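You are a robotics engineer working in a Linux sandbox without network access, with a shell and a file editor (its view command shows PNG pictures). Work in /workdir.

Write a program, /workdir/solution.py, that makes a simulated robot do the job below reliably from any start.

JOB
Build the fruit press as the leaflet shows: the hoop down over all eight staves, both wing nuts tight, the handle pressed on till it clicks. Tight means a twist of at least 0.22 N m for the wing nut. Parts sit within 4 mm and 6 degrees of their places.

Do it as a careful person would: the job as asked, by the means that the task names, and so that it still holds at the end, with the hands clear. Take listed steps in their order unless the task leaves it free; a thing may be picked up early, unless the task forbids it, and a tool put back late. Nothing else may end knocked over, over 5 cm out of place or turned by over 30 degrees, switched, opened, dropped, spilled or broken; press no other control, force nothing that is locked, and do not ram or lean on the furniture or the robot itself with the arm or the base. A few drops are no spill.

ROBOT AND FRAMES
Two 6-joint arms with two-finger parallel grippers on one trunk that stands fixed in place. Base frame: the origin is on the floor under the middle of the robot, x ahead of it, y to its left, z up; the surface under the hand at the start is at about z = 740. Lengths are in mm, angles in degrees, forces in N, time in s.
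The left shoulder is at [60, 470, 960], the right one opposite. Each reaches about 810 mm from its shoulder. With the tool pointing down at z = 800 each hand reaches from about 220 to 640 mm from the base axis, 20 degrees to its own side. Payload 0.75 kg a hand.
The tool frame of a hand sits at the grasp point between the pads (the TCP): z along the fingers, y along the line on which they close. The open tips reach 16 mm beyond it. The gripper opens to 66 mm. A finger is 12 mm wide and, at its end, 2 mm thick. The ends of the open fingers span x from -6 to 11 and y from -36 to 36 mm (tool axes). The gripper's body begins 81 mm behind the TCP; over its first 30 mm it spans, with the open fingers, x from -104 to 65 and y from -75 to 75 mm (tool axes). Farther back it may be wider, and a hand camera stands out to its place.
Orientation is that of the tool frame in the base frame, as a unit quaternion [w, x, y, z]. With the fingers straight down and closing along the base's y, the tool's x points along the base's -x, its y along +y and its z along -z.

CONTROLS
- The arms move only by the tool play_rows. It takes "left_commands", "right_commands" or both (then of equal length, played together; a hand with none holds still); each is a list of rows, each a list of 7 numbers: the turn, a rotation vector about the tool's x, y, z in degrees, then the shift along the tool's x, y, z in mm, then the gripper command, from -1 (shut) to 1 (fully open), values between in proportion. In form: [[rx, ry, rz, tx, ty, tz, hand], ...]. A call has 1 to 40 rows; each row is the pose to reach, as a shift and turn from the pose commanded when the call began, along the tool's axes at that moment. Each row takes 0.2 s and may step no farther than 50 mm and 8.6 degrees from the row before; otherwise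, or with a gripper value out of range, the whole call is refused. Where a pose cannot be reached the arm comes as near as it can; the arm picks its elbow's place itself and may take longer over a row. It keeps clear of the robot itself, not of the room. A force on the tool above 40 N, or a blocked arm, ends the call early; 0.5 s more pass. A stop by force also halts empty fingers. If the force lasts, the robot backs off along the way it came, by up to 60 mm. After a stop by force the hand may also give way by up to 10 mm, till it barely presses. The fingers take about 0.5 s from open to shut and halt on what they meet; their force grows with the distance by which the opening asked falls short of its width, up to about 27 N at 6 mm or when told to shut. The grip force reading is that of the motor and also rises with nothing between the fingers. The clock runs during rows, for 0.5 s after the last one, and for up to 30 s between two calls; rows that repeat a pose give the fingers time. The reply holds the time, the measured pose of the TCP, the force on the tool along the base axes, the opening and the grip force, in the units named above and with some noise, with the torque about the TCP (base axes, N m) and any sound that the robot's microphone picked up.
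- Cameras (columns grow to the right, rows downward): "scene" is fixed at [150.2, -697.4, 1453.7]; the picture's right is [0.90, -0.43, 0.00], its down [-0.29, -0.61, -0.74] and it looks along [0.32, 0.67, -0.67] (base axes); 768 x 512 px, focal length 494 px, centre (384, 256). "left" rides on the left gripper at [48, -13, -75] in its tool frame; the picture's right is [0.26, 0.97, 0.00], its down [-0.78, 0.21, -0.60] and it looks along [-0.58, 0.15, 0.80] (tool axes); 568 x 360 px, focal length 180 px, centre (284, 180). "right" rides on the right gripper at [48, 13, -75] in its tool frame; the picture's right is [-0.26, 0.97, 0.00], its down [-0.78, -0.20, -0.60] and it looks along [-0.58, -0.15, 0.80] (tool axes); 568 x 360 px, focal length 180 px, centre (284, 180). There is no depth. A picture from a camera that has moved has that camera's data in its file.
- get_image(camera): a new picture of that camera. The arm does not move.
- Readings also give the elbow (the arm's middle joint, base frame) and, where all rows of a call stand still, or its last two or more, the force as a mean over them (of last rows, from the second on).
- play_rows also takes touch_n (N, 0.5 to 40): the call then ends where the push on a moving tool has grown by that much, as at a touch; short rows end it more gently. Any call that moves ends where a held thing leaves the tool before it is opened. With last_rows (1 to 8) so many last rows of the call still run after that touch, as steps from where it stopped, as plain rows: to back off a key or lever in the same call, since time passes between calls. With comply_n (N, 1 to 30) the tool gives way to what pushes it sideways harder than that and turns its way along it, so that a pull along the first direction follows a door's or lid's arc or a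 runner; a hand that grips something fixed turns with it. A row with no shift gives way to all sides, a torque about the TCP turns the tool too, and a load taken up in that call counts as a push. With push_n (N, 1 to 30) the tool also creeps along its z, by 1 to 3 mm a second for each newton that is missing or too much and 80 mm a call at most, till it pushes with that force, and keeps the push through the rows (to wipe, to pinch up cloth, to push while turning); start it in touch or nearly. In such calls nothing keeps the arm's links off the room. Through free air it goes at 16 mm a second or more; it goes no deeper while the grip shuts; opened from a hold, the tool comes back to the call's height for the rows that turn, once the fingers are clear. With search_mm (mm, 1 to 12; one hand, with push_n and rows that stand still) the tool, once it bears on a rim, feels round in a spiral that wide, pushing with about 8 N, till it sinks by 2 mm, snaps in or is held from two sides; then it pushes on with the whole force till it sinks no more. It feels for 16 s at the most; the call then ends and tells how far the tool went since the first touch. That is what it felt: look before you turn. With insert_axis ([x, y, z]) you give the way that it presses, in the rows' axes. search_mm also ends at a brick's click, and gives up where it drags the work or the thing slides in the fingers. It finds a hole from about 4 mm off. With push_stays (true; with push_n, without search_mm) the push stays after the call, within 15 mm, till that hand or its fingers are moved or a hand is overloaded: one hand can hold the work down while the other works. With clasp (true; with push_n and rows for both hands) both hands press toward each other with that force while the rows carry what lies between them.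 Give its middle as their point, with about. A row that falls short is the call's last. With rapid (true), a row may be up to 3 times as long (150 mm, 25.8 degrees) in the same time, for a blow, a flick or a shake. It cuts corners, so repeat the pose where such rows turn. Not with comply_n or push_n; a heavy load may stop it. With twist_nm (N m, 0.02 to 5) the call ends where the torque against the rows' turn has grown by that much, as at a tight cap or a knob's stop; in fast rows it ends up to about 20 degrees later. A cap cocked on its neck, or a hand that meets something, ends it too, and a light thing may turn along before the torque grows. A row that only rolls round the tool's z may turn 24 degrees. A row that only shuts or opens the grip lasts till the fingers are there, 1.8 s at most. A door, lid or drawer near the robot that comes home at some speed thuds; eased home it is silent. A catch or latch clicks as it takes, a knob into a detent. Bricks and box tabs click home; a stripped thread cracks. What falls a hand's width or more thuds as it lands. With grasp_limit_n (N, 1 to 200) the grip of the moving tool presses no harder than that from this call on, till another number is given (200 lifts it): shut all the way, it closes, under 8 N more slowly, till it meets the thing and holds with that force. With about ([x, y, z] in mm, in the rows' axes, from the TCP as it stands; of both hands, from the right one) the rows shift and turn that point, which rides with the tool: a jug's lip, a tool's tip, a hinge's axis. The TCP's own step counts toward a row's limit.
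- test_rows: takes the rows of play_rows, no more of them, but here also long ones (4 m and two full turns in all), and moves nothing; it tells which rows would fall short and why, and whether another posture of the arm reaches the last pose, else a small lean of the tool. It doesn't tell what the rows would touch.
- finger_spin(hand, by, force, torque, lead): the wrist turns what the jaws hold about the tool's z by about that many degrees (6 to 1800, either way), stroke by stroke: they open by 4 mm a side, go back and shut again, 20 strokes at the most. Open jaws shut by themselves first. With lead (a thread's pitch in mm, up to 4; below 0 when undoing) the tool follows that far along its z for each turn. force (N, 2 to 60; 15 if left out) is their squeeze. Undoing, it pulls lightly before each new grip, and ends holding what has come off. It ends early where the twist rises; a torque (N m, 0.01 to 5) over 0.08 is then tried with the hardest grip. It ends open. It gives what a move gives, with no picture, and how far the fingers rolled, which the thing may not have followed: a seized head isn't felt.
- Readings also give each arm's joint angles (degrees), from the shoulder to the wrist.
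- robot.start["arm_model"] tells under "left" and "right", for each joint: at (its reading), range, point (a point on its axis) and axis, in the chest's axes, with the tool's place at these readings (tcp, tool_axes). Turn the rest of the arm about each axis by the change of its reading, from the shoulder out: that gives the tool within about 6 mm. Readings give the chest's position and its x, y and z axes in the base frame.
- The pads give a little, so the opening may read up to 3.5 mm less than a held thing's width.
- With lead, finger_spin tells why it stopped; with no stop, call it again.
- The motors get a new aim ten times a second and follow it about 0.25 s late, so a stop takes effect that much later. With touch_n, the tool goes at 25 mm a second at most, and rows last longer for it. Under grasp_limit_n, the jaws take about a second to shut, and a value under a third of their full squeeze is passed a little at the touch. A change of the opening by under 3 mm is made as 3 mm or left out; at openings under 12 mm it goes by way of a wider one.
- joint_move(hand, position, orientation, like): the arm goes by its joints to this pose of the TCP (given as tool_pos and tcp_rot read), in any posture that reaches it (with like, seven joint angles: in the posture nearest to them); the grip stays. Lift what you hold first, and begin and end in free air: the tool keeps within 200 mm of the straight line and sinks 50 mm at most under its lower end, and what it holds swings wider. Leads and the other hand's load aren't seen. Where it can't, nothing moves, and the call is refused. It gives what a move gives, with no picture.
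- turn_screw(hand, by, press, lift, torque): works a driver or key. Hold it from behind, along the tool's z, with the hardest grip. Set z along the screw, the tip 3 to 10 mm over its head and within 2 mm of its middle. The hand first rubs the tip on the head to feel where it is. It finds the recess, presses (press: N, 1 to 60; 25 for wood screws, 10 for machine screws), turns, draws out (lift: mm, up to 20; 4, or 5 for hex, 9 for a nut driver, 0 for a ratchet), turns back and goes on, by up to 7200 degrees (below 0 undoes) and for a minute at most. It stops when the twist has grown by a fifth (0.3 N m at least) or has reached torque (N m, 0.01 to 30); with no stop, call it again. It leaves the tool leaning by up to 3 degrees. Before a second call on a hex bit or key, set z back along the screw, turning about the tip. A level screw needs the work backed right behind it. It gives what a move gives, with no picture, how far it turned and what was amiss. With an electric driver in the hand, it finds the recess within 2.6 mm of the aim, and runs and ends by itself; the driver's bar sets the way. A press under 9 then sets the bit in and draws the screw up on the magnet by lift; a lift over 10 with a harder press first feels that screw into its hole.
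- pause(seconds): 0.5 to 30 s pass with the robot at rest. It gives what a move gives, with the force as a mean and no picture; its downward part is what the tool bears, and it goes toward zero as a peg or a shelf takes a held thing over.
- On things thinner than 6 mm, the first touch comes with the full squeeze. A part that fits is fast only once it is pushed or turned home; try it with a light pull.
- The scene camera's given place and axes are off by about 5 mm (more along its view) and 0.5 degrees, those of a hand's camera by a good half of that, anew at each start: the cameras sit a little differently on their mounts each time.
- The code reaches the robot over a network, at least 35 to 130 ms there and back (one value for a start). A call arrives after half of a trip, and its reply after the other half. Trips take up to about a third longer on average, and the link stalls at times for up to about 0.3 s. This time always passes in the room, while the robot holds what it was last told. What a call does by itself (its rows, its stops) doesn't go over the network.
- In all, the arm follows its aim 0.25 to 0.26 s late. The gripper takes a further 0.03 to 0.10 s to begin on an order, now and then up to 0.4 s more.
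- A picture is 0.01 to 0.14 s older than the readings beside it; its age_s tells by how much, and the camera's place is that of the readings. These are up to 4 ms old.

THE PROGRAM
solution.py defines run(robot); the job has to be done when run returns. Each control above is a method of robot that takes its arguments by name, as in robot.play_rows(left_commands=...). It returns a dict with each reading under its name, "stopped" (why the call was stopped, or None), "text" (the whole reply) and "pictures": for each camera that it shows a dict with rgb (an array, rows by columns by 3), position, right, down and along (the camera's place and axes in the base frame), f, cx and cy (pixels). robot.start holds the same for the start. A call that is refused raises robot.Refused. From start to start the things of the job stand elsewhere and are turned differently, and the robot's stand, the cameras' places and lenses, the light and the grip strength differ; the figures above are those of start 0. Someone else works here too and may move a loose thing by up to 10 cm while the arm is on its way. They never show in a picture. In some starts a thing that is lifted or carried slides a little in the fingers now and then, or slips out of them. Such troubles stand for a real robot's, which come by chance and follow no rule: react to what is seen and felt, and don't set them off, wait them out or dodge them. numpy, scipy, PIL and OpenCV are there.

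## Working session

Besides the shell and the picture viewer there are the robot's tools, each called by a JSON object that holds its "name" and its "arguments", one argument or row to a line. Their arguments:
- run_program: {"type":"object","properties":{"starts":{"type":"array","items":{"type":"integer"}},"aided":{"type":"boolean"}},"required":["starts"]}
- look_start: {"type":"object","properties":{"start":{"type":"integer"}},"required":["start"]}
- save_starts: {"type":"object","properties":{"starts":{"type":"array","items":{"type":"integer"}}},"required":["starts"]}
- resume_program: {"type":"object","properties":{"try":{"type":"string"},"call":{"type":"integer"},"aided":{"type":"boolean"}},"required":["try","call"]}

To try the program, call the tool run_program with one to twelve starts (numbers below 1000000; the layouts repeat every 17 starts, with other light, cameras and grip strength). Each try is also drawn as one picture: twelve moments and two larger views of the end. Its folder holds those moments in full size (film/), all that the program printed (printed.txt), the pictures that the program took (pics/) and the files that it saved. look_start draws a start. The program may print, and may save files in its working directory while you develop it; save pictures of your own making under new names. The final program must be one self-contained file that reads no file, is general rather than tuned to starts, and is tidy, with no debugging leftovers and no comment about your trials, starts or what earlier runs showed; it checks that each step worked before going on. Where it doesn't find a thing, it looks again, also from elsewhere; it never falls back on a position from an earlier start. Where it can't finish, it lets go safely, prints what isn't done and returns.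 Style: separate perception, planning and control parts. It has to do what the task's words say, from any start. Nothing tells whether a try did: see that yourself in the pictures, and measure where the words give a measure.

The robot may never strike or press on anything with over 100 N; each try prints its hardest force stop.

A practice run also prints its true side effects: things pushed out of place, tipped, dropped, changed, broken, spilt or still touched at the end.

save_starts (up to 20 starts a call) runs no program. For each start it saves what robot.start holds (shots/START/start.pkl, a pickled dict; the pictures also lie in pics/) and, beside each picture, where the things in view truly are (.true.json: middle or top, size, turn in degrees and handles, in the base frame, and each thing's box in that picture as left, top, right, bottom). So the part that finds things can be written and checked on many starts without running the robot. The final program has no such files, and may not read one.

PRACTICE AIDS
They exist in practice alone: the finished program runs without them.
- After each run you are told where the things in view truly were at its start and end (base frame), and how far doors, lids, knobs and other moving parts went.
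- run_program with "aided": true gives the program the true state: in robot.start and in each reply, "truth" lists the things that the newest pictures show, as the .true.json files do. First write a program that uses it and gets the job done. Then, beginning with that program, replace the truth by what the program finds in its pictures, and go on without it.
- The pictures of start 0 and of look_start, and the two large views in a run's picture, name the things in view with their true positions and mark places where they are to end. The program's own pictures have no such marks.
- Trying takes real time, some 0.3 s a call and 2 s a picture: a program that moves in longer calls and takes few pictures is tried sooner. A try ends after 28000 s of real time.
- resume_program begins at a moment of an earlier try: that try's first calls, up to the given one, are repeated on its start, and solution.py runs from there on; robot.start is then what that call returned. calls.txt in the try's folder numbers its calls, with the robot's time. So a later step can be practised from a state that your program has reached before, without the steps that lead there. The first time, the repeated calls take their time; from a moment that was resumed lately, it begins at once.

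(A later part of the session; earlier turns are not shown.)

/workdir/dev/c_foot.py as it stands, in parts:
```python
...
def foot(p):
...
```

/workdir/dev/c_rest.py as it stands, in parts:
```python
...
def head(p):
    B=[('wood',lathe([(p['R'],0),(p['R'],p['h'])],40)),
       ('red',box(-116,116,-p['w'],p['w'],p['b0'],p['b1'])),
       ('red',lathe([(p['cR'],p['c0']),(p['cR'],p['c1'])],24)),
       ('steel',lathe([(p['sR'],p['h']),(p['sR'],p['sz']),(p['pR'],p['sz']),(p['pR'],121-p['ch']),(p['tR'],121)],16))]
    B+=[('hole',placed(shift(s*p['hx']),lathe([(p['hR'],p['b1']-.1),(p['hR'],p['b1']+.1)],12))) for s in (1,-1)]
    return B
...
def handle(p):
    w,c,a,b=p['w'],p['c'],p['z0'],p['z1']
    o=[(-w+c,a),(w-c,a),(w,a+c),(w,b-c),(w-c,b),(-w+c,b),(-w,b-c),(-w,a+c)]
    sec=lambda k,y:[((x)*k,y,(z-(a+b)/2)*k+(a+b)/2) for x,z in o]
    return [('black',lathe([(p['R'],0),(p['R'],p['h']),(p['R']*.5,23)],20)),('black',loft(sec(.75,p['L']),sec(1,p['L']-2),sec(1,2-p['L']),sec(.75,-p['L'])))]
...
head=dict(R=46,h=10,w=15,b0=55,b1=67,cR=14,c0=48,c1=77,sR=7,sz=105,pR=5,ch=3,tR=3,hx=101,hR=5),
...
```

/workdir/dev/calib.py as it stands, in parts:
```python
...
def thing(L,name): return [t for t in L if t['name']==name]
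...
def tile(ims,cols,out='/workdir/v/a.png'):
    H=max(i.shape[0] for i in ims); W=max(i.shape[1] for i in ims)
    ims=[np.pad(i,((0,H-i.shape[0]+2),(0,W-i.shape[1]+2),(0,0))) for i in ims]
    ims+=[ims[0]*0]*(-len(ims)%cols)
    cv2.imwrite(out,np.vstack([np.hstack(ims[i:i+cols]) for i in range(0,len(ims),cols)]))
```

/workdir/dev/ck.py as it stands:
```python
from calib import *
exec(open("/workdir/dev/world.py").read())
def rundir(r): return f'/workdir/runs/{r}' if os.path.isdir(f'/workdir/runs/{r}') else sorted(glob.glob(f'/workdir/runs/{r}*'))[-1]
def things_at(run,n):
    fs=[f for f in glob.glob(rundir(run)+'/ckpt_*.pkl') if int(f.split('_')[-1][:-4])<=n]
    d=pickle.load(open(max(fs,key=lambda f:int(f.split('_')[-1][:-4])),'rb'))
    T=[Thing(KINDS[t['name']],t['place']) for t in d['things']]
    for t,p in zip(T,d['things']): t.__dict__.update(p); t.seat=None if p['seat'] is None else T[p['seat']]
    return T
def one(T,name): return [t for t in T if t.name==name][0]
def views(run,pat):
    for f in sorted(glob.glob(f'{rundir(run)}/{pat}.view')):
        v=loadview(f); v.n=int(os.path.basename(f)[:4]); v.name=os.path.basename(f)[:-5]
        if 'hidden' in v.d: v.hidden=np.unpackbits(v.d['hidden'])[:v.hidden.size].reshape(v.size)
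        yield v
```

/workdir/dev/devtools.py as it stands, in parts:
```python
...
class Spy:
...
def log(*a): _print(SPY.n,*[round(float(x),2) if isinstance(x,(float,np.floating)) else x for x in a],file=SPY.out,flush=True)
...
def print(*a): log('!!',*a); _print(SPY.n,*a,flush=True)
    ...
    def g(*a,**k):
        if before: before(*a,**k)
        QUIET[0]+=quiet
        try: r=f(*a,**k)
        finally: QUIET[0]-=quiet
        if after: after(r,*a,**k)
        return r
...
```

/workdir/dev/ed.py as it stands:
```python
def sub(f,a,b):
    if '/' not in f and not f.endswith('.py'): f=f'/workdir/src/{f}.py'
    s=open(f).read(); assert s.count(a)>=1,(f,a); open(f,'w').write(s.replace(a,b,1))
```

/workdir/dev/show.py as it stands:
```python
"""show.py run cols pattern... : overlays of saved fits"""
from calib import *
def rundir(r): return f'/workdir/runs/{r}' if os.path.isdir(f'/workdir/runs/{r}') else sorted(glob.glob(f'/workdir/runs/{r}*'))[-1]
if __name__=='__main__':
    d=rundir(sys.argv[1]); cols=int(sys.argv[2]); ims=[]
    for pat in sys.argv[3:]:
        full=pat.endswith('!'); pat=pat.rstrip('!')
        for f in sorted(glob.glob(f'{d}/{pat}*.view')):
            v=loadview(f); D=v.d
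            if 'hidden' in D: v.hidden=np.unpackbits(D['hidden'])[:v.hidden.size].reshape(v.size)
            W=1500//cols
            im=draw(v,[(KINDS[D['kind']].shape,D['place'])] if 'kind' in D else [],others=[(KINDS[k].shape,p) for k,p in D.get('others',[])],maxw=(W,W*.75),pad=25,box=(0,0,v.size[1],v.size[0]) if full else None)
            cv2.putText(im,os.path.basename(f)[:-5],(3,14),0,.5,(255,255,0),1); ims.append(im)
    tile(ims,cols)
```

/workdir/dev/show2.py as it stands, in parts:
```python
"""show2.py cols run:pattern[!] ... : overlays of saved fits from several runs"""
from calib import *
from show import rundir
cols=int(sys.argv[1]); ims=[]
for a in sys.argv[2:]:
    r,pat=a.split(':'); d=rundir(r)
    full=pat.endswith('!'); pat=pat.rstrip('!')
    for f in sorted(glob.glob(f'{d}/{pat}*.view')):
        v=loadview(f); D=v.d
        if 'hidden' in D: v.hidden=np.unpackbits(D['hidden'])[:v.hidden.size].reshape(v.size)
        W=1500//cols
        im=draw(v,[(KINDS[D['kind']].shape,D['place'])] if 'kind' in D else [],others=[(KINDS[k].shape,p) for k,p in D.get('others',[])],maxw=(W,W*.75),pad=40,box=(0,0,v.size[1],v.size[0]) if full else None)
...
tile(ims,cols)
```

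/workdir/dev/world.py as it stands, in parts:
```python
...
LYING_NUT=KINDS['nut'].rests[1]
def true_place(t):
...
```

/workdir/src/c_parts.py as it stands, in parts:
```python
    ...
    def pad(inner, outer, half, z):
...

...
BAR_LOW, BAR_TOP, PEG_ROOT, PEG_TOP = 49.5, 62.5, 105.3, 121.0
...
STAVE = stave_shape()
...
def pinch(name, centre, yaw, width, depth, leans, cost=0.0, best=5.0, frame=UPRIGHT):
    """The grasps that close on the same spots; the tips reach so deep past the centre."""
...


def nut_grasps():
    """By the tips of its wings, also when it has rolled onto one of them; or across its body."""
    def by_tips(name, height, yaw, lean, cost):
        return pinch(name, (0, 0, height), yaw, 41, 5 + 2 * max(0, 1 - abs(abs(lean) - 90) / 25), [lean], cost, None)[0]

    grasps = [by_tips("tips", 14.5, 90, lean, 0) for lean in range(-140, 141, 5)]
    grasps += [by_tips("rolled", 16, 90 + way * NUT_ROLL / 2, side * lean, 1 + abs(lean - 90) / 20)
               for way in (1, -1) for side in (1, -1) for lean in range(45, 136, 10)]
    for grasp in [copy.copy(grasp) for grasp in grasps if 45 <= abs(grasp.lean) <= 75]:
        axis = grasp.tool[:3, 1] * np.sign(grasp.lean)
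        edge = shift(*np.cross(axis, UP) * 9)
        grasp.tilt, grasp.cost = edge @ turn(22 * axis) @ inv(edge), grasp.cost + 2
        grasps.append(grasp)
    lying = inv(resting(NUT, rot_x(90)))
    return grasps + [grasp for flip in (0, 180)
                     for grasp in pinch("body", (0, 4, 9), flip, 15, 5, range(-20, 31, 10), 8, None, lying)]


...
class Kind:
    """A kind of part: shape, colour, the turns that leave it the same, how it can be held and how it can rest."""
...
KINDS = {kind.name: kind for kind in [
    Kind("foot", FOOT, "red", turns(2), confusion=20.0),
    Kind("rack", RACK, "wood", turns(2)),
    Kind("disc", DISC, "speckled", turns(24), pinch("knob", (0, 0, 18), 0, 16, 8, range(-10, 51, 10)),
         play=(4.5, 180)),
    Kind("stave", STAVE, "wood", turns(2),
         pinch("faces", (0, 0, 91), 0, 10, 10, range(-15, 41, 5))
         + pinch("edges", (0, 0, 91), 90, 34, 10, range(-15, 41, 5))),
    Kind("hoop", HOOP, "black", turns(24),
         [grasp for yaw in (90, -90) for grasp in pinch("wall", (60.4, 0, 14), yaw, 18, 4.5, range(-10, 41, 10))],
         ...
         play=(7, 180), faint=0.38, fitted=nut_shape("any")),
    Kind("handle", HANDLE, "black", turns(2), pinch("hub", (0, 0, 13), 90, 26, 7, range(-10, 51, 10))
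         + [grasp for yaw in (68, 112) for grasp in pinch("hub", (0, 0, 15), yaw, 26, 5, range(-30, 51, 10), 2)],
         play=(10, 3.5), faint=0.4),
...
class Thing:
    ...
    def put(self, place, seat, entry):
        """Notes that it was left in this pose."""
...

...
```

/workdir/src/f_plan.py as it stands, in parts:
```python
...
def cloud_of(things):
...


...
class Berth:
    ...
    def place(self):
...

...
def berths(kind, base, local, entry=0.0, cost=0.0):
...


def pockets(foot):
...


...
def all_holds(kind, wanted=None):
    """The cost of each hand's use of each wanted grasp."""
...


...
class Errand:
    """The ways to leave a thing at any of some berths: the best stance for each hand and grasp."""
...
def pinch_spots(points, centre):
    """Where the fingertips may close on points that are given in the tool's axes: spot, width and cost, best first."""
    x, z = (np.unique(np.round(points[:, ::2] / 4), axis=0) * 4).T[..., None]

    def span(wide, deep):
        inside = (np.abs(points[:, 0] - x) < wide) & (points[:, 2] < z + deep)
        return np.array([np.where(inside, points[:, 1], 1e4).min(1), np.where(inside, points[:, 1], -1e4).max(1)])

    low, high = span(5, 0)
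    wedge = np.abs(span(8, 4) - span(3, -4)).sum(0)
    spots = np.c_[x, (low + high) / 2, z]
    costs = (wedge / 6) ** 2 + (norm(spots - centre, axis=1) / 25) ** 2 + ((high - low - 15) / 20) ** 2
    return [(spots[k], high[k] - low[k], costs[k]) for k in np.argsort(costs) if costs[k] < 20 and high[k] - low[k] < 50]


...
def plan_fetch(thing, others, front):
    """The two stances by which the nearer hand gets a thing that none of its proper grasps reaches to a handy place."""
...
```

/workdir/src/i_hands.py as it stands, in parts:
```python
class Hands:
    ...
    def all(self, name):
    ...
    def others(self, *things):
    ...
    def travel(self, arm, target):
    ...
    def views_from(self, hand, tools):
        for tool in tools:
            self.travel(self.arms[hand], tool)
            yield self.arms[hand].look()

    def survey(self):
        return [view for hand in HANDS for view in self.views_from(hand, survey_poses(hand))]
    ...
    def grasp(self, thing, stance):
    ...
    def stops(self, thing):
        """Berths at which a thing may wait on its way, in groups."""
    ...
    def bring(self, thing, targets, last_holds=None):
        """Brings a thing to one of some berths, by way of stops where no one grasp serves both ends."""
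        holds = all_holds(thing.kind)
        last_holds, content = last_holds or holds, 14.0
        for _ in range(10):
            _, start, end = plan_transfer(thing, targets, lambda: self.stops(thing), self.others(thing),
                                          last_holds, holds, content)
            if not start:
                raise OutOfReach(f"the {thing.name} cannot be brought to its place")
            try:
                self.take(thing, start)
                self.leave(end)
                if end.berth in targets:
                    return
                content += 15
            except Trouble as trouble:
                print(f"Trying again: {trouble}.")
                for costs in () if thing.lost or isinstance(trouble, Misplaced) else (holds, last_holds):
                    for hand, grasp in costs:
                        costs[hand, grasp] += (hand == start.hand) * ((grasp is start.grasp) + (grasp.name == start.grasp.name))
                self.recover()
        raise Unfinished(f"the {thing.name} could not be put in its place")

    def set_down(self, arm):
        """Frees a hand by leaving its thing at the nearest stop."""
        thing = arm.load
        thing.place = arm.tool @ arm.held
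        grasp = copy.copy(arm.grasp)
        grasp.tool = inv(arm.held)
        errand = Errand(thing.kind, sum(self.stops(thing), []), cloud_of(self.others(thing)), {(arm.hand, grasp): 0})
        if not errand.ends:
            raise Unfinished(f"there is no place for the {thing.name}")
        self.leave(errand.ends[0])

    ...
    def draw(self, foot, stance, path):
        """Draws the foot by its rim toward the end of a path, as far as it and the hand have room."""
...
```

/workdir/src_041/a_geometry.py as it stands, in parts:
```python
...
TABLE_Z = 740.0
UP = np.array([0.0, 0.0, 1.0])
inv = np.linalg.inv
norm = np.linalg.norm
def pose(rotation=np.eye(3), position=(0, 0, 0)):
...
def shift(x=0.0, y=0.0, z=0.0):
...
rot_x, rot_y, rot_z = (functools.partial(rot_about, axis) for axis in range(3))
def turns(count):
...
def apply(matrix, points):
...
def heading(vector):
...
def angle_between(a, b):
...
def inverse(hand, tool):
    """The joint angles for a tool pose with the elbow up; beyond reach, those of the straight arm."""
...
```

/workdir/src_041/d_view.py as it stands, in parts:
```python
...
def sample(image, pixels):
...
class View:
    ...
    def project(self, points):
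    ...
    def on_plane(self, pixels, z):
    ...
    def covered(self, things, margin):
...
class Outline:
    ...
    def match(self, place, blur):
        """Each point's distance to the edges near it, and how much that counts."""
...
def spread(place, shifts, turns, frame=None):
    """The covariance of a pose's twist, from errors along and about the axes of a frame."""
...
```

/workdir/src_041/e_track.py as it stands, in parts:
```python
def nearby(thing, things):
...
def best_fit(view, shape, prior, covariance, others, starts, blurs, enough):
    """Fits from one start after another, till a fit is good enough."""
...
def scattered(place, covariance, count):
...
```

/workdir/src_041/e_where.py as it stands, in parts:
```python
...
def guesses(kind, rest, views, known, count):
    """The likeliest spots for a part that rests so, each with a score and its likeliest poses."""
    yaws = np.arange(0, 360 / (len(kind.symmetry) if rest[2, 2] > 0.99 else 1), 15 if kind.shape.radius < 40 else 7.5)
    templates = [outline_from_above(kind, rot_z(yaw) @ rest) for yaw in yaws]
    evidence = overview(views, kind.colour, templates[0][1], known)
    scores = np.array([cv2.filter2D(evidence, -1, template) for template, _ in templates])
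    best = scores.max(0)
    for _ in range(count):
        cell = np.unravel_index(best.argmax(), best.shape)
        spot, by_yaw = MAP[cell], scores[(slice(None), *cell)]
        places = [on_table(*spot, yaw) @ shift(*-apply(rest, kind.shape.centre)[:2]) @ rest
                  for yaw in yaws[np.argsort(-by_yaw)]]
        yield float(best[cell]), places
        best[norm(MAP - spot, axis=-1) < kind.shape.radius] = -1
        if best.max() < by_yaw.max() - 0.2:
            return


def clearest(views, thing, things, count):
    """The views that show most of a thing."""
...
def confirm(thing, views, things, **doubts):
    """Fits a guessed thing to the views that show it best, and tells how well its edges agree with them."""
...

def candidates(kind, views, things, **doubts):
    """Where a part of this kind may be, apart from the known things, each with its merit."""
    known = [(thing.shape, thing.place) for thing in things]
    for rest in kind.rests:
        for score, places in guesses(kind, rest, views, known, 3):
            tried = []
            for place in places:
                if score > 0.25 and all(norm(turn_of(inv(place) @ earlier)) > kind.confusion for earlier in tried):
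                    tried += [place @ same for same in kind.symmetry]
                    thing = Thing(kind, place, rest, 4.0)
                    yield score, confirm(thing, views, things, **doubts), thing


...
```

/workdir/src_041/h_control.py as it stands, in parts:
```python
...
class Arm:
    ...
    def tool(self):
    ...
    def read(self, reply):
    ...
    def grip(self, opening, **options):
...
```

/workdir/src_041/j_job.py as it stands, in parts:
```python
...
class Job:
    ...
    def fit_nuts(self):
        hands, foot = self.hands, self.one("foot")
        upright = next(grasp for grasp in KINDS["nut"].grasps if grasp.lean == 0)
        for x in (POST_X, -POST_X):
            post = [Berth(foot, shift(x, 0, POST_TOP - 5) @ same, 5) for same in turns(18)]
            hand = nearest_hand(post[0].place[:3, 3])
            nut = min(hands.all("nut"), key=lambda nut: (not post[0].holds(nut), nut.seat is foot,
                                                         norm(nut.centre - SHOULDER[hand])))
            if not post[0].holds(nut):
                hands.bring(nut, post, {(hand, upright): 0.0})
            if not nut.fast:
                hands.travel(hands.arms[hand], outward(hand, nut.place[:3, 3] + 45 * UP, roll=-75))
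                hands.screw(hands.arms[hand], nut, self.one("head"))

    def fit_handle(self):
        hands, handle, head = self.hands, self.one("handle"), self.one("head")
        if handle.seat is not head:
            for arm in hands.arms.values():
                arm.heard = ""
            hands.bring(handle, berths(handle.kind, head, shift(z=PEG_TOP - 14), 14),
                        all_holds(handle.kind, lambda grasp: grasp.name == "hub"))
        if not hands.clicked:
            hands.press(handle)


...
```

```bash
cd /workdir/dev; awk '$1>=608' ../runs/041_start22/log.txt | cut -c1-170 | head -40; ls ../runs/041_start22 | awk '$1>"0600" && $1<"0999"' | tr '\n' ' '; python3 show2.py 3 '041_start22:060[468]_stave!' '041_start22:061[0-9]_look!'
```

```text
608 track foot 0.63 738 moved [-0.8 -2.1  0.9] [-0.3 -0.3  0.1]
608 track stave 0.35 23 moved [ 37.7 -26.2   3.6] [-3.4 -3.4  8.3]
608 !! Trying again: the stave does not sit as it should.
610   step to [442.4 114.5 993.2] miss [-0.1  0.7 -0.9] F [ 0.7 -1.1 -3.3] gap 33.8
617 track stave 0.28 41 moved [ 2.1 -1.6 -3. ] [ 0.4 -0.2  0.2]
617 track stave 0.22 54 moved [ 0.2 -0.6 -3.5] [ 0.2 -0.1  1.6]
617 track stave 0.12 52 moved [-0.5 -1.5 -5. ] [ 0.2 -0.2 -0.2]
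617 track stave 0.02 41 moved [-0.2  0.2 -2.8] [ 0.2  0.1 -0. ]
617 track stave 0.28 41 moved [ 2.1 -1.6 -3. ] [ 0.4 -0.2  0.2]
617 track stave 0.22 54 moved [ 0.2 -0.6 -3.5] [ 0.2 -0.1  1.6]
617 track stave 0.12 52 moved [-0.5 -1.5 -5. ] [ 0.2 -0.2 -0.2]
623 find stave 6 None
628 find stave 8 None
653 find stave 20 None
653 !! Stopped, because the stave is nowhere to be seen. Not done: the staves, the hoop, the head, the wing nuts, the handle.
654 cpu 161.7
0604_foot.view 0604_stave.view 0606_foot.view 0606_stave.view 0608_foot.view 0608_stave.view 0613_look.view 0615_look.view 0617_look.view 0617_stave.view 0619_look.view 0621_look.view 0623_look.view 0626_look.view 0628_look.view 0630_look.view 0632_look.view 0634_look.view 0636_look.view 0638_look.view 0640_look.view 0643_look.view 0645_look.view 0647_look.view 0649_look.view 0651_look.view 0653_look.view 
```

View /workdir/v/a.png

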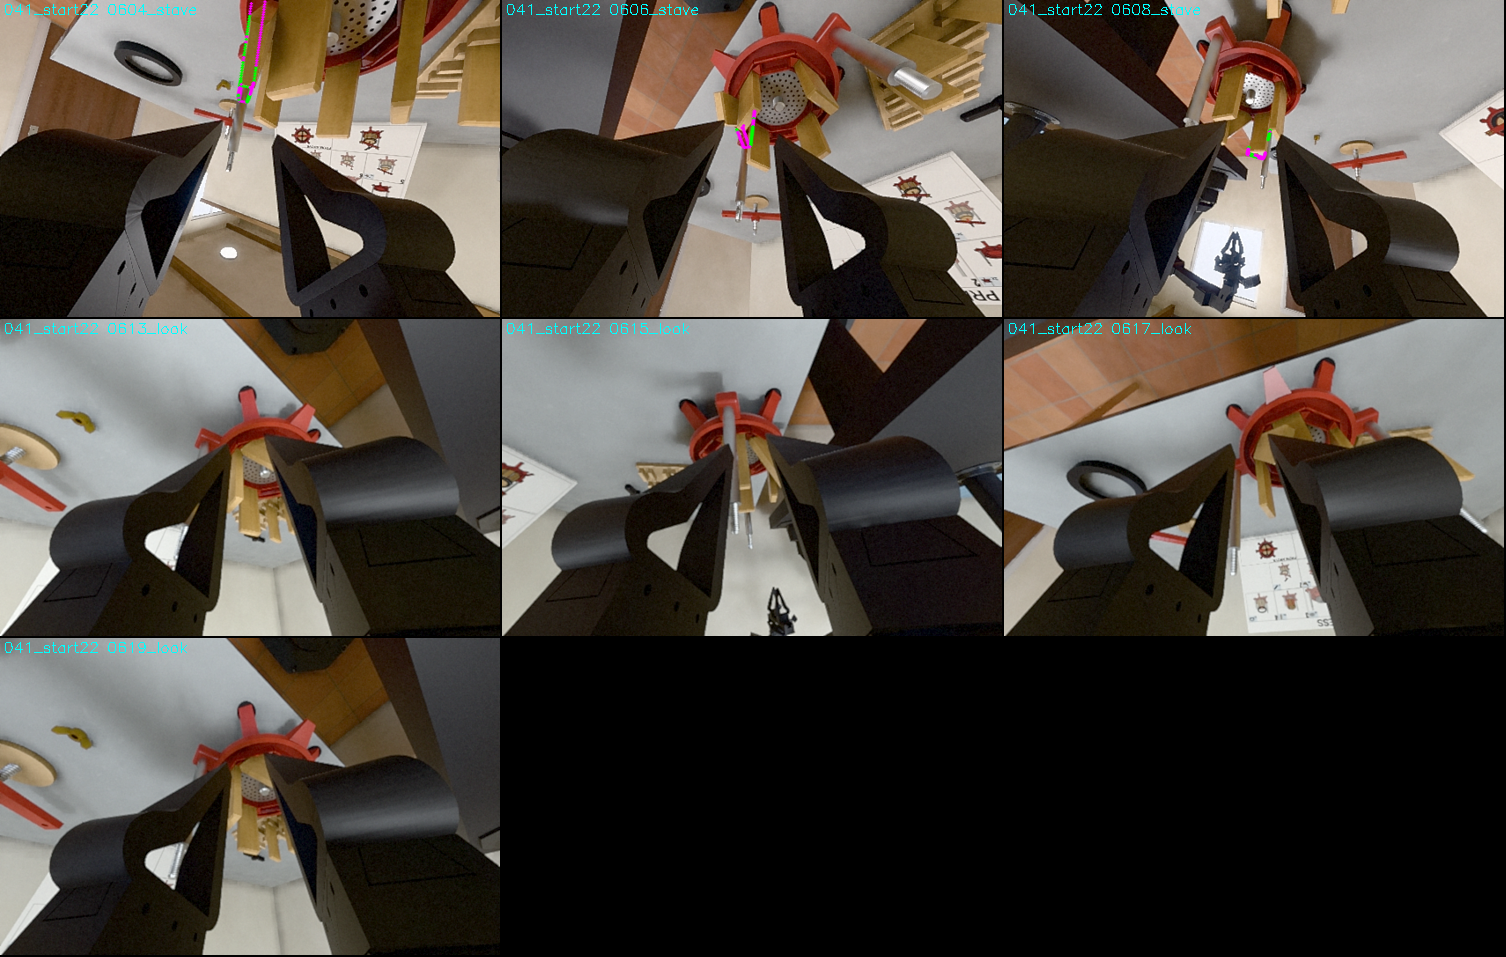

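```bash
cd /workdir/dev; cat > /tmp/e3.py <<'E'
import sys; sys.path.insert(0,'/workdir/dev')
from ed import sub
sub('f_plan','''    return [(spots[k], high[k] - low[k], costs[k]) for k in np.argsort(costs) if costs[k] < 20 and high[k] - low[k] < 50]''',
'''    return [(spots[k], high[k] - low[k], costs[k]) for k in costs.argsort() if costs[k] < 20 and 8 < (high - low)[k] < 50]''')
sub('i_hands','''            self.travel(self.arms[hand], tool)
            yield''','''            self.travel(self.arms[hand], tool)
            if self.arms[hand].opening < 66 and not self.arms[hand].load:
                self.arms[hand].grip(66)
            yield''')
sub('i_hands','''        last_holds, content = last_holds or holds, 14.0
''','''        last_holds, content, fetched = last_holds or holds, 14.0, False
''')
sub('i_hands','''            if not start:
                raise OutOfReach''','''            if not (end or fetched or thing.seat):
                start, end = plan_fetch(thing, self.others(thing), self.front)
            if not end:
                raise OutOfReach''')
sub('i_hands','''                content += 15
''','''                content, fetched = content + 15, start.grasp.rough
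''')
sub('i_hands','''        grasp = copy.copy(arm.grasp)
        grasp.tool = inv(arm.held)
        errand = Errand(thing.kind, sum(self.stops(thing), []), cloud_of(self.others(thing)), {(arm.hand, grasp): 0})
''','''        holds = {(arm.hand, dataclasses.replace(arm.grasp, tool=inv(arm.held))): 0, (arm.hand, arm.grasp): 10}
        errand = Errand(thing.kind, sum(self.stops(thing), thing.berths[:1]), cloud_of(self.others(thing)), holds)
''')
sub('i_hands','by leaving its thing at the nearest stop.','by leaving its thing at a stop, or where it was taken from.')
sub('e_where','''def candidates(kind''','''def leaning(thing, views, things):
    """Twins of a thing that leans or hangs askew near where it was left."""
    covariance = spread(thing.place, (9, 9, 4), 9, shift(*thing.centre))
    for view in clearest(views, thing, things, 3):
        fit, twin = best_fit(view, thing.shape, thing.place, covariance, nearby(thing, things),
                             scattered(thing.place, covariance, 30), (4.5, 2.8, 1.6, 0.9), 0.7), copy.copy(thing)
        twin.put(fit.place, None, thing.entry)
        if all(item.kind is not thing.kind or norm(item.centre - twin.centre) > 10 for item in things):
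            yield twin


def candidates(kind''')
E
python3 /tmp/e3.py; cat > t_lean.py <<'E'
from ck import *
T=things_at('041_start22',569); foot=one(T,'foot')
st=min([t for t in T if t.name=='stave'],key=lambda t:norm(t.centre-(592.9,164.8,802.3)))
V=list(views('041_start22','060[468]_foot'))+list(views('041_start22','06[12]?_look'))
ch=V[0].d['place']@inv(foot.place)
for t in T:
    if t is foot or t.seat is foot: t.place=ch@t.place
b=min([b for g in pockets(foot) for b in g],key=lambda b:norm(b.place[:3,3]-(335.9,-78.9,792.7)))
st.put(b.place,foot,16); known=[t for t in T if t is not st]
print(st.centre,[ (t['centre'],t['tilt'],t['yaw']) for t in V[0].d['truth'] if 'stave' in t['name'] and t['tilt']>2])
ims=[]
for name,vs in (('check',V[:3]),('refind',V[3:6]),('all',V)):
    print(name,[v.n for v in clearest(vs,st,known,3)])
    for tw in leaning(st,vs,known):
        c0=tw.centre; s=confirm(tw,vs,known); print('  ',c0,tw.centre,round(angle_between(tw.place[:3,2],UP)),round(heading(tw.place[:2,0])),round(s,2))
E
python3 t_lean.py
```

```text
[338.18 -77.13 841.8 ] [([315.0, -47.0, 840.0], 3, -81.0), ([316.0, -75.0, 842.0], 37, -38.0)]
check [604, 608]
   [355.05 -66.4  842.85] [355.06 -66.33 842.85] 13 149 0.31
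   [314.14 -64.29 842.42] [312.86 -65.32 842.42] 5 146 0.1
refind [613, 615, 617]
   [343.22 -80.29 841.84] [343.26 -80.27 841.84] 1 145 0.19
   [335.61 -72.67 845.71] [338.14 -72.87 845.71] 8 138 0.21
   [343.14 -86.54 843.14] [343.84 -86.79 843.14] 1 157 0.27
all [619, 613, 621]
   [347.76 -73.72 846.59] [348.66 -73.17 846.59] 10 154 0.25
   [343.22 -80.29 841.84] [343.26 -80.27 841.84] 1 145 0.24
   [340.19 -73.96 838.64] [339.96 -70.91 838.64] 22 137 0.27
```

```bash
cd /workdir/dev; python3 - <<'E'
import re
f='/workdir/src/e_where.py'; s=open(f).read()
a=s.index('def leaning('); b=s.index('def candidates(')
s=s[:a]+'''def strewn(thing, views, things):
    """The pose near a thing's place, resting or not, that best fills the patches of its colour which nothing explains."""
    random, shape = np.random.default_rng(0), thing.shape
    points = 0.85 * (random.choice(shape.cloud, 48) - shape.centre)
    known = [(item.shape, item.place) for item in things]
    maps = [np.pad(np.where(view.hidden | view.covered(known, 2), -0.1, 2 * view.cues[thing.colour] - 1)[1:-1, 1:-1], 1)
            for view in views]
    attitudes, spots = Rotation.random(30000, random_state=0), thing.centre + random.normal(0, 35, (30000, 3))
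    for size in (8, 6, 4, 3, 2, 1, 0.5, 0):
        cloud = spots[:, None] + points @ attitudes.as_matrix().transpose(0, 2, 1)
        scores = sum(sample(image, view.project(cloud)).mean(1) for image, view in zip(maps, views))
        best = np.repeat(np.argsort(-np.where(cloud[..., 2].min(1) > TABLE_Z - 3, scores, -np.inf))[:150], 60)
        spots = spots[best] + random.normal(0, size, (len(best), 3))
        attitudes = Rotation.from_rotvec(random.normal(0, size / shape.radius, (len(best), 3))) * attitudes[best]
    return pose(attitudes[0].as_matrix(), spots[0]) @ shift(*-shape.centre)


def find_astray(thing, views, things):
    """A twin of a thing that leans, hangs or lies on something else near its place, and the support for that."""
    rough = copy.copy(thing)
    rough.place = strewn(thing, views, things)
    covariance, twins = spread(rough.place, 3, (6, 6, 6), shift(*rough.centre)), [rough]
    for view in clearest(views, rough, things, 3):
        twins.append(copy.copy(thing))
        twins[-1].put(best_fit(view, thing.shape, rough.place, covariance, nearby(rough, things),
                               scattered(rough.place, covariance, 12), (4.5, 2.8, 1.6, 0.9), 0.7).place, None, 15)
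    return max([(confirm(twin, views, things), twin) for twin in twins[1:]], key=lambda pair: pair[0], default=(0, rough))


'''+s[b:]
open(f,'w').write(s)
E
cat > t_lean.py <<'E'
from ck import *
T=things_at('041_start22',569); foot=one(T,'foot')
st=min([t for t in T if t.name=='stave'],key=lambda t:norm(t.centre-(592.9,164.8,802.3)))
V=list(views('041_start22','060[468]_foot'))+list(views('041_start22','06[12]?_look'))
ch=V[0].d['place']@inv(foot.place)
for t in T:
    if t is foot or t.seat is foot: t.place=ch@t.place
b=min([b for g in pockets(foot) for b in g],key=lambda b:norm(b.place[:3,3]-(335.9,-78.9,792.7)))
st.put(b.place,foot,16); known=[t for t in T if t is not st]
print(st.centre,[ (t['centre'],t['tilt'],t['yaw']) for t in V[0].d['truth'] if 'stave' in t['name'] and t['tilt']>2])
ims=[]
for name,vs in (('check',V[:3]),('refind',V[3:6]),('all',V)):
    t0=time.time(); P=strewn(st,vs,known); print(name,apply(P,st.shape.centre),round(angle_between(P[:3,2],UP)),round(heading(P[:2,0])),time.time()-t0)
    s,tw=find_astray(st,vs,known); print('  ',tw.centre,round(angle_between(tw.place[:3,2],UP)),round(heading(tw.place[:2,0])),round(s,2))
tile([draw(v,[(STAVE,tw.place)],others=nearby(tw,known),maxw=(370,280),pad=40) for v in V],4)
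E
python3 t_lean.py
```

```text
[338.18 -77.13 841.8 ] [([315.0, -47.0, 840.0], 3, -81.0), ([316.0, -75.0, 842.0], 37, -38.0)]
check [ 211.38 -119.39  774.96] 59 76 0.6999142169952393
   [ 211.24 -124.99  776.2 ] 57 97 0.12
refind [225.61  19.34 805.36] 43 92 0.6810033321380615
   [230.47   9.9  797.5 ] 54 92 0.26
all [229.66 -57.89 880.03] 45 -41 2.156186580657959
   [229.77 -63.71 878.59] 48 -50 0.27
```

View /workdir/v/a.png

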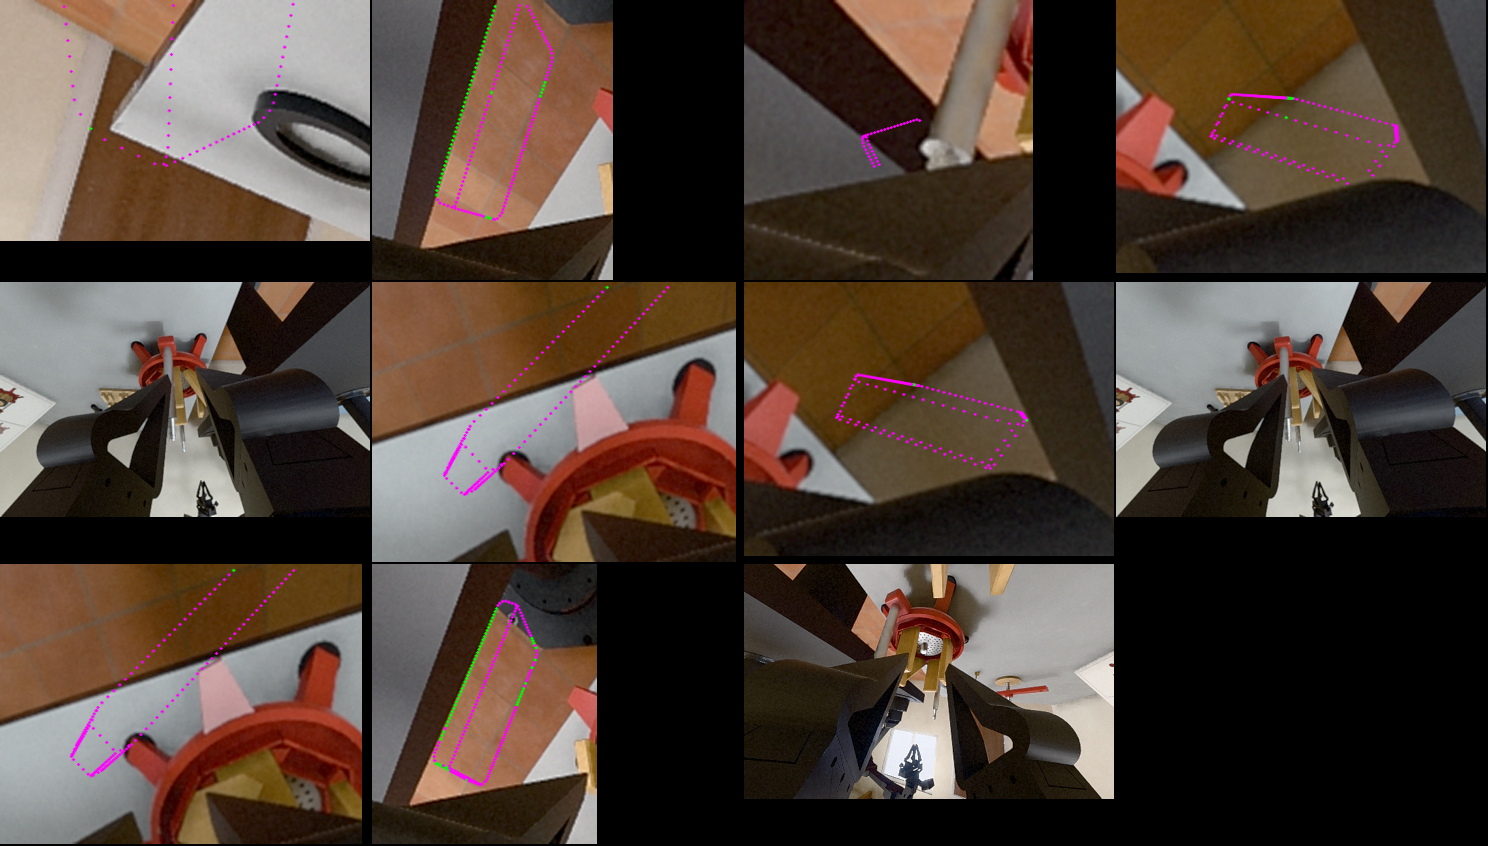

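```bash
cd /workdir/dev; python3 - <<'E'
import re
f='/workdir/src/e_where.py'; s=open(f).read()
a=s.index('def strewn('); b=s.index('def candidates(')
s=s[:a]+'''def unexplained(view, colour, things, front):
    """A map that is above 0 where a colour shows over the table for no known reason, and below where it is missing."""
    spots = view.on_plane(np.stack(np.mgrid[:view.size[0], :view.size[1]][::-1], -1), TABLE_Z)
    alike = view.covered([(item.shape, item.place) for item in things if colour in item.shape.colours], 2)
    behind = view.covered([(item.shape, item.place) for item in things], 1)
    over_table = (spots[..., 0] > front) & (spots[..., 0] < 700) & (np.abs(spots[..., 1]) < 620)
    evidence = np.clip(2 * view.cues[colour] - 1, behind * 0.6 - 1, (over_table | behind) > alike) * (view.hidden == 0)
    return np.pad(evidence[1:-1, 1:-1], 1).astype(np.float32)


def strewn(thing, views, things, front):
    """The pose near a thing's place, resting or not, that best fills the unexplained patches of its colour."""
    random, shape = np.random.default_rng(0), thing.shape
    points = 0.9 * (random.choice(shape.cloud, 48) - shape.centre)
    maps = [unexplained(view, thing.colour, things, front) for view in views]
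    attitudes, spots = Rotation.random(30000, random_state=0), thing.centre + random.normal(0, 35, (30000, 3))
    for size in (8, 6, 4, 3, 2, 1, 0.5, 0):
        cloud = spots[:, None] + points @ attitudes.as_matrix().transpose(0, 2, 1)
        scores = sum(sample(image, view.project(cloud)).mean(1) for image, view in zip(maps, views))
        best = np.repeat(np.argsort(-np.where(cloud[..., 2].min(1) > TABLE_Z - 3, scores, -np.inf))[:150], 60)
        spots = spots[best] + random.normal(0, size, (len(best), 3))
        attitudes = Rotation.from_rotvec(random.normal(0, size / shape.radius, (len(best), 3))) * attitudes[best]
    return pose(attitudes[0].as_matrix(), spots[0]) @ shift(*-shape.centre)


def astray(thing, views, things, front):
    """Twins of a thing that leans, hangs or lies on something else near its place."""
    rough = copy.copy(thing)
    rough.place = strewn(thing, views, things, front)
    covariance = spread(rough.place, 3, 6, shift(*rough.centre))
    for view in clearest(views, rough, things, 3):
        twin, starts = copy.copy(thing), scattered(rough.place, covariance, 12)
        twin.put(best_fit(view, thing.shape, rough.place, covariance, nearby(rough, things), starts,
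                          (4.5, 2.8, 1.6, 0.9), 0.7).place, None, 15)
        yield twin


'''+s[b:]
open(f,'w').write(s)
E
sed -i 's/strewn(st,vs,known)/strewn(st,vs,known,262)/; s/s,tw=find_astray(st,vs,known);/s,tw=max([(confirm(t,vs,known),t) for t in astray(st,vs,known,262)],key=lambda p:p[0]);/' t_lean.py; python3 t_lean.py
```

```text
[338.18 -77.13 841.8 ] [([315.0, -47.0, 840.0], 3, -81.0), ([316.0, -75.0, 842.0], 37, -38.0)]
check [328.7  -86.77 824.5 ] 32 0 0.6402697563171387
   [331.72 -85.85 824.21] 24 2 0.24
refind [346.62 -70.87 813.54] 134 -91 0.6370174884796143
   [348.22 -70.68 814.45] 142 -78 0.33
all [343.53 -65.76 805.77] 140 -61 2.0158233642578125
   [336.93 -62.8  803.7 ] 145 -66 0.26
```

View /workdir/v/a.png

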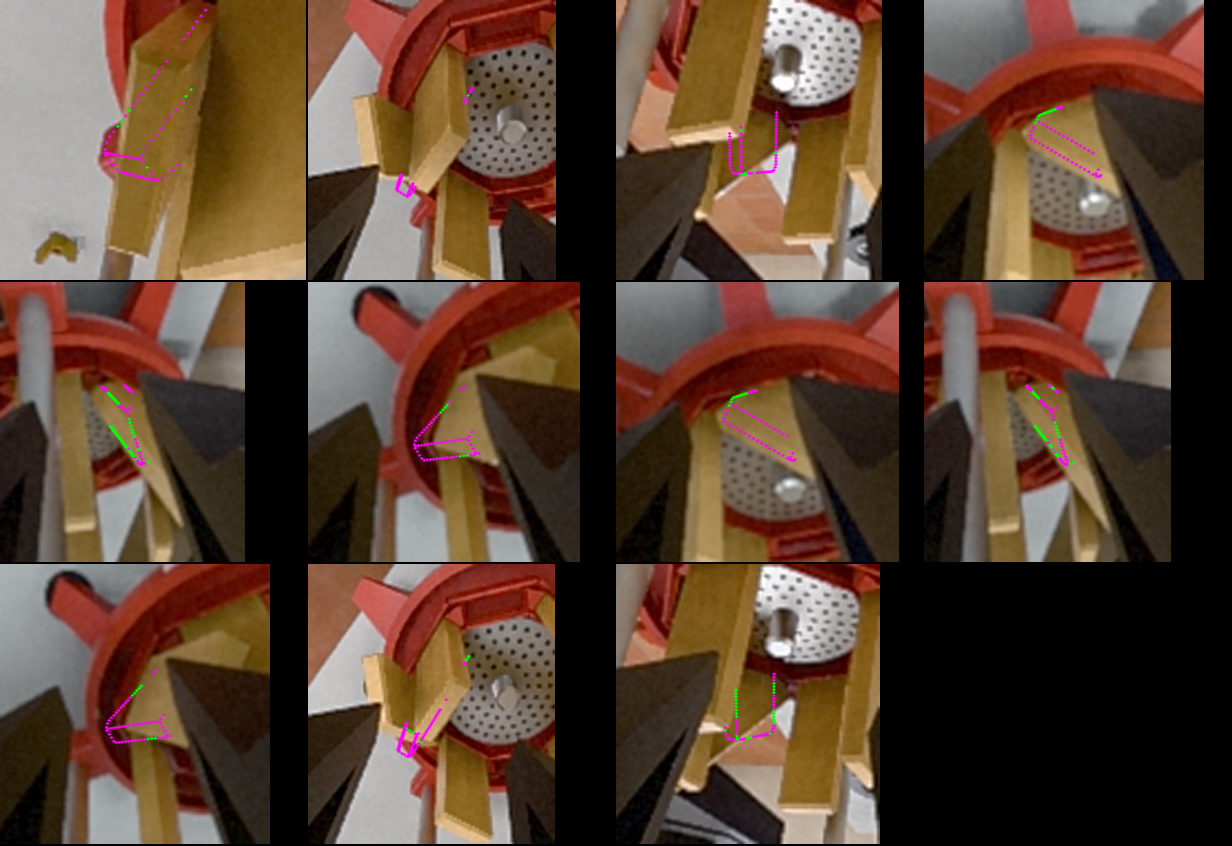

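```bash
cd /workdir/dev; python3 - <<'E'
import sys; sys.path.insert(0,'/workdir/dev')
from ed import sub
f='/workdir/src/e_where.py'; s=open(f).read()
a=s.index('def unexplained('); b=s.index('def candidates(')
open('/workdir/dev/attic_strewn.py','w').write(s[a:b]); open(f,'w').write(s[:a]+s[b:])
sub('c_parts','''    Kind("stave", STAVE, "wood", turns(2),
         pinch("faces", (0, 0, 91), 0, 10, 10, range(-15, 41, 5))
         + pinch("edges", (0, 0, 91), 90, 34, 10, range(-15, 41, 5))),
''','''    Kind("stave", STAVE, "wood", turns(2) + [shift(z=100) @ rot_x(180) @ same for same in turns(2)], stave_grasps(),
         [rot_x(90), rot_y(90)]),
''')
sub('c_parts','''def nut_grasps():''','''def stave_grasps():
    """By its upper end; the steep leans serve for one that lies."""
    def by_end(name, yaw, width, depth, leans, cost=0.0, best=5.0):
        return pinch(name, (0, 0, 91), yaw, width, depth, leans, cost, best)

    steep = (-60, -50, 50, 60)
    return (by_end("faces", 0, 10, 10, range(-15, 26, 5)) + by_end("faces", 0, 10, 10, (30, 35, 40), 3)
            + by_end("edges", 90, 34, 10, range(-15, 41, 5))
            + by_end("faces", 0, 10, 6, steep, 15, None) + by_end("edges", 90, 34, 2, steep, 15, None))


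def nut_grasps():''')
sub('e_where','''    yaws = np.arange(0, 360 / (len(kind.symmetry) if rest[2, 2] > 0.99 else 1), 15 if kind.shape.radius < 40 else 7.5)''',
'''    repeats = sum((rest @ same @ inv(rest))[2, 2] > 0.99 for same in kind.symmetry)
    yaws = np.arange(0, 360 / repeats, 15 if kind.shape.radius < 40 else 7.5)''')
sub('j_job','''        upright = next(grasp for grasp in KINDS["nut"].grasps if grasp.lean == 0)
''','''        upright = [grasp for grasp in KINDS["nut"].grasps if grasp.name == "tips" and abs(grasp.lean) <= 15]
''')
sub('j_job','{(hand, upright): 0.0})','{(hand, grasp): abs(grasp.lean) / 2 for grasp in upright})')
sub('j_job','''            hands.bring(handle, berths(handle.kind, head, shift(z=PEG_TOP - 14), 14),
                        all_holds(handle.kind, lambda grasp: grasp.name == "hub"))
''','''            holds = {hold: cost + max(hold[1].lean - 10, 0) for hold, cost in all_holds(handle.kind).items()}
            hands.bring(handle, berths(handle.kind, head, shift(z=PEG_TOP - 14), 14), holds)
''')
sub('j_job','''    def fit_handle(self):
''','''    def fit_handle(self):
        """Prefers to hold the handle with the camera over it; from underneath it is seen end on."""
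''')
sub('c_parts','''pinch("hub", (0, 0, 13), 90, 26, 7, range(-10, 51, 10))
         + [grasp for yaw in (68, 112) for grasp in pinch("hub", (0, 0, 15), yaw, 26, 5, range(-30, 51, 10), 2)],''',
'''pinch("hub", (0, 0, 13), 90, 26, 7, range(-30, 51, 10))
         + [grasp for yaw in (68, 112) for grasp in pinch("hub", (0, 0, 15), yaw, 26, 5, range(-30, 51, 10), 2)],''')
E
grep -n "GRASP handle" ../runs/040_start{2,9,10}/log.txt ../runs/041_start21/log.txt | cut -c1-120; cat > t_a.py <<'E'
from ck import *
for run,n in (('041_start25',1096),('041_start20',991),('041_start17',1030),('041_start29',1084),('041_start28',1029),('041_start21',1200)):
    T=things_at(run,n); h=one(T,'handle'); head=one(T,'head'); O=[t for t in T if t is not h]
    E=Errand(h.kind,berths(h.kind,head,shift(z=PEG_TOP-14),14),cloud_of(O),all_holds(h.kind))
    print(run,head.centre,round(heading(head.place[:2,0])))
    print('   ',' '.join(f"{e.hand[0]}{e.grasp.lean}/{heading(e.grasp.tool[:2,1]):.0f}:{e.cost:.0f}(q6 {inverse(e.hand,e.tool)[5]:.0f})" for e in E.ends if e.grasp.lean<=20))
E
python3 t_a.py
```

```text
../runs/040_start2/log.txt:987:984 == GRASP handle left hub -30 0.0 cost 0.26 open 50 [377.8 287.6 751.5]
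../runs/040_start9/log.txt:1166:1150 == GRASP handle left hub -20 0.0 cost 1.45 open 50 [570.7 271.6 751.5]
../runs/040_start10/log.txt:1236:1225 == GRASP handle left hub -30 0.0 cost 0.25 open 50 [310.2 299.2 751.5]
../runs/041_start21/log.txt:1210:1169 == GRASP handle left bar -35 45 cost 6.02 open 50 [669.2 118.9 751.5]
../runs/041_start21/log.txt:1240:1200 == GRASP handle left hub -20 0.0 cost 0.12 open 50 [395.9 449.4 751.5]
041_start25 [360.88 -18.37 938.21] -52
    r20/180:0(q6 23) r-20/180:2(q6 -157) r20/-158:2(q6 -4) r-10/180:3(q6 -160) r20/158:3(q6 47) r-30/180:3(q6 -152) r-20/158:3(q6 -132) r10/180:4(q6 20) r-30/158:4(q6 -124) r10/-158:5(q6 -4) r-10/158:10(q6 -137) l-30/-158:11(q6 107) r10/158:15(q6 42)
041_start20 [356.69 -20.26 937.02] -88
    r20/180:1(q6 62) r-20/180:1(q6 -117) r-30/180:2(q6 -110) r20/-158:3(q6 39) r-20/-158:3(q6 -141) r-10/-158:4(q6 -145) l-30/158:4(q6 -127) r-30/-158:4(q6 -133) r10/-158:5(q6 34) l-20/158:6(q6 -135) l-30/180:7(q6 -108) r-10/180:8(q6 -123) l20/158:8(q6 45) r-30/158:9(q6 -93) r10/180:12(q6 57)
041_start17 [367.01  -2.13 937.77] -83
    r-20/180:2(q6 -123) r-30/180:2(q6 -116) r20/-158:3(q6 33) r20/180:3(q6 56) r-20/-158:4(q6 -147) l-20/158:4(q6 -131) l-30/180:4(q6 -104) l20/158:4(q6 48) l-30/158:4(q6 -124) r-30/-158:4(q6 -140)
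041_start29 [373.04 -32.46 938.67] -95
    r20/180:1(q6 66) r-20/180:2(q6 -113) r-30/180:2(q6 -106) r20/-158:3(q6 44) r-20/-158:3(q6 -135) r-30/-158:4(q6 -127) l-30/158:5(q6 -138) r-10/-158:5(q6 -140) r10/-158:8(q6 39) l-30/180:12(q6 -116) r-10/180:14(q6 -118)
041_start28 [356.71 -18.95 939.51] -47
    r20/180:0(q6 17) r-20/180:2(q6 -163) r20/-158:2(q6 -10) r20/158:3(q6 42) r10/180:3(q6 15) r-10/180:3(q6 -165) r-30/180:3(q6 -159) r-20/158:3(q6 -137) r-30/158:4(q6 -130) r10/-158:5(q6 -9) l-30/-158:5(q6 111) r-30/-158:6(q6 167) r-10/158:8(q6 -142) r10/158:12(q6 37)
041_start21 [364.34  -1.6  937.37] -89
    r-30/180:3(q6 -109) l-30/180:3(q6 -109) r20/-158:3(q6 41) l20/158:3(q6 42) r-20/-158:3(q6 -139) l-20/158:4(q6 -138) r-20/180:4(q6 -116) l-30/158:4(q6 -130) r-30/-158:4(q6 -131) r20/180:5(q6 63) l-20/180:9(q6 -116) l20/180:12(q6 64)
```

```bash
cd /workdir/dev; cat > a_draw.py <<'E'
import sys,re,numpy as np,glob
for f in sorted(sum([glob.glob(f'/workdir/runs/{p}_*/log.txt') for p in sys.argv[1:]],[])):
    out=[];H=None
    for l in open(f):
        m=re.match(r'(\d+) == GRASP foot (\w+) rim (-?\d+).*\[(.*)\]',l)
        if m: H=[];g=m;z0=None;c0=np.array(m[4].split(),float);off=''
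        if H is None: continue
        m=re.match(r'\d+   step to \[(.*?)\]',l)
        if m and not H: z0=float(m[1].split()[2])
        m=re.match(r'\d+   haul \[(.*?)\] \[(.*?)\] \[(.*?)\]',l)
        if m and any(float(x) for x in m[1].split()): H.append([float(x) for x in (m[2]+' '+m[3]).split()])
        if 'stopped' in l or '!!' in l: off='!'
        m=re.match(r'(\d+) == LEFT foot \[(.*?)\] (-?\d+)',l)
        if m:
            H=np.array(H or [[0]*6]); c=np.array(m[2].split(),float); out.append(f"{g[2][0]}{g[3]}:{np.linalg.norm(c-c0):.0f}mm/{len(H)} z{H[:,5].max()-z0:+.0f} F{np.linalg.norm(H[:,:3],axis=1).max():.0f}{off}"); H=None; last=(c[:2].round(),m[3])
    print(f.split('/')[-2],' | '.join(out),*last)
E
python3 a_draw.py 040 041
```

```text
040_start0 l10:158mm/26 z+1 F32! | r10:47mm/7 z+0 F30 [359.  -5.] 97
040_start10 r20:138mm/18 z+1 F29! | l0:79mm/13 z+4 F31 [350. -22.] 98
040_start11 r10:205mm/32 z-0 F30 | r-20:81mm/26 z+0 F35 | l-10:10mm/5 z-0 F32 | l0:15mm/3 z-1 F24 [352.  -8.] -51
040_start13 r30:83mm/17 z+10 F34! | l10:114mm/19 z+4 F34 | r-10:39mm/14 z+0 F29 [373. -18.] 101
040_start2 r20:86mm/13 z+0 F28! | l0:36mm/11 z-1 F30 [354. -45.] 89
040_start3  [354. -45.] 89
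040_start4  [354. -45.] 89
040_start5 r-20:171mm/26 z+3 F32 | r-10:53mm/11 z+1 F31! | r-10:12mm/24 z+0 F38! | l10:134mm/20 z-3 F30 | l0:3mm/6 z-0 F30 | l0:0mm/6 z-1 F29 | l0:0mm/6 z+0 F28 | l0:0mm/6 z+0 F27 [362. -31.] 104
040_start6 r-10:145mm/20 z+0 F31! | l10:68mm/13 z-1 F28 | r10:15mm/9 z-1 F32 [358. -43.] 101
040_start7 l10:138mm/21 z+3 F33! | r10:27mm/10 z+3 F31 [376.  -0.] 92
040_start8 r20:50mm/14 z+2 F27! | r-20:46mm/12 z+1 F32! | l10:38mm/10 z+0 F26 [358. -24.] -56
040_start9 r20:112mm/14 z+0 F29! | l0:83mm/17 z-1 F32 [368. -18.] 99
041_start17 l-10:157mm/22 z+0 F31! | r10:46mm/6 z+1 F30 [364.  -4.] 97
041_start18 l0:98mm/20 z-1 F32! | l-10:28mm/13 z-0 F38 [365.   7.] 107
041_start20 r20:104mm/18 z+0 F29! | l0:43mm/8 z-0 F30 [356. -21.] 92
041_start21 l10:156mm/18 z+3 F30 | l-10:32mm/14 z-0 F34 | r10:46mm/14 z+3 F30 [368.  -2.] 90
041_start22 r-20:172mm/19 z+3 F31 | r-10:3mm/1 z-0 F27 | r0:8mm/1 z-1 F27 | r0:52mm/16 z+0 F29 | l-10:56mm/6 z+8 F33! | r-10:37mm/15 z-1 F37 | l10:57mm/11 z-0 F31 [370. -34.] 99
041_start24 l10:138mm/23 z+0 F32! | r10:26mm/4 z+1 F29 [379.   0.] 94
041_start25 r20:52mm/15 z+1 F27! | r-20:53mm/16 z+2 F33! | l10:30mm/7 z-0 F27 [360. -19.] -52
041_start28 r10:204mm/30 z-0 F29 | r-20:89mm/23 z-0 F34 | l-10:11mm/5 z-0 F31 [356. -16.] -47
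041_start29 r-20:162mm/20 z+4 F29! | l-10:117mm/19 z-1 F29 [369. -27.] 85
041_start31 l-20:112mm/14 z+2 F31 | r-20:31mm/15 z+1 F29 | l10:15mm/10 z+1 F29 [379.   3.] 96
041_start32 r20:213mm/33 z+1 F30! | r30:88mm/19 z+1 F35 | l-10:34mm/3 z+1 F30 | r0:3mm/1 z-1 F27 | r0:0mm/1 z-2 F27 | r0:2mm/1 z-2 F30 | r-10:6mm/5 z-0 F28 [373. -45.] 78
041_start33 l10:193mm/23 z+2 F33 | r-10:70mm/10 z-1 F31! [354.   5.] 112
```

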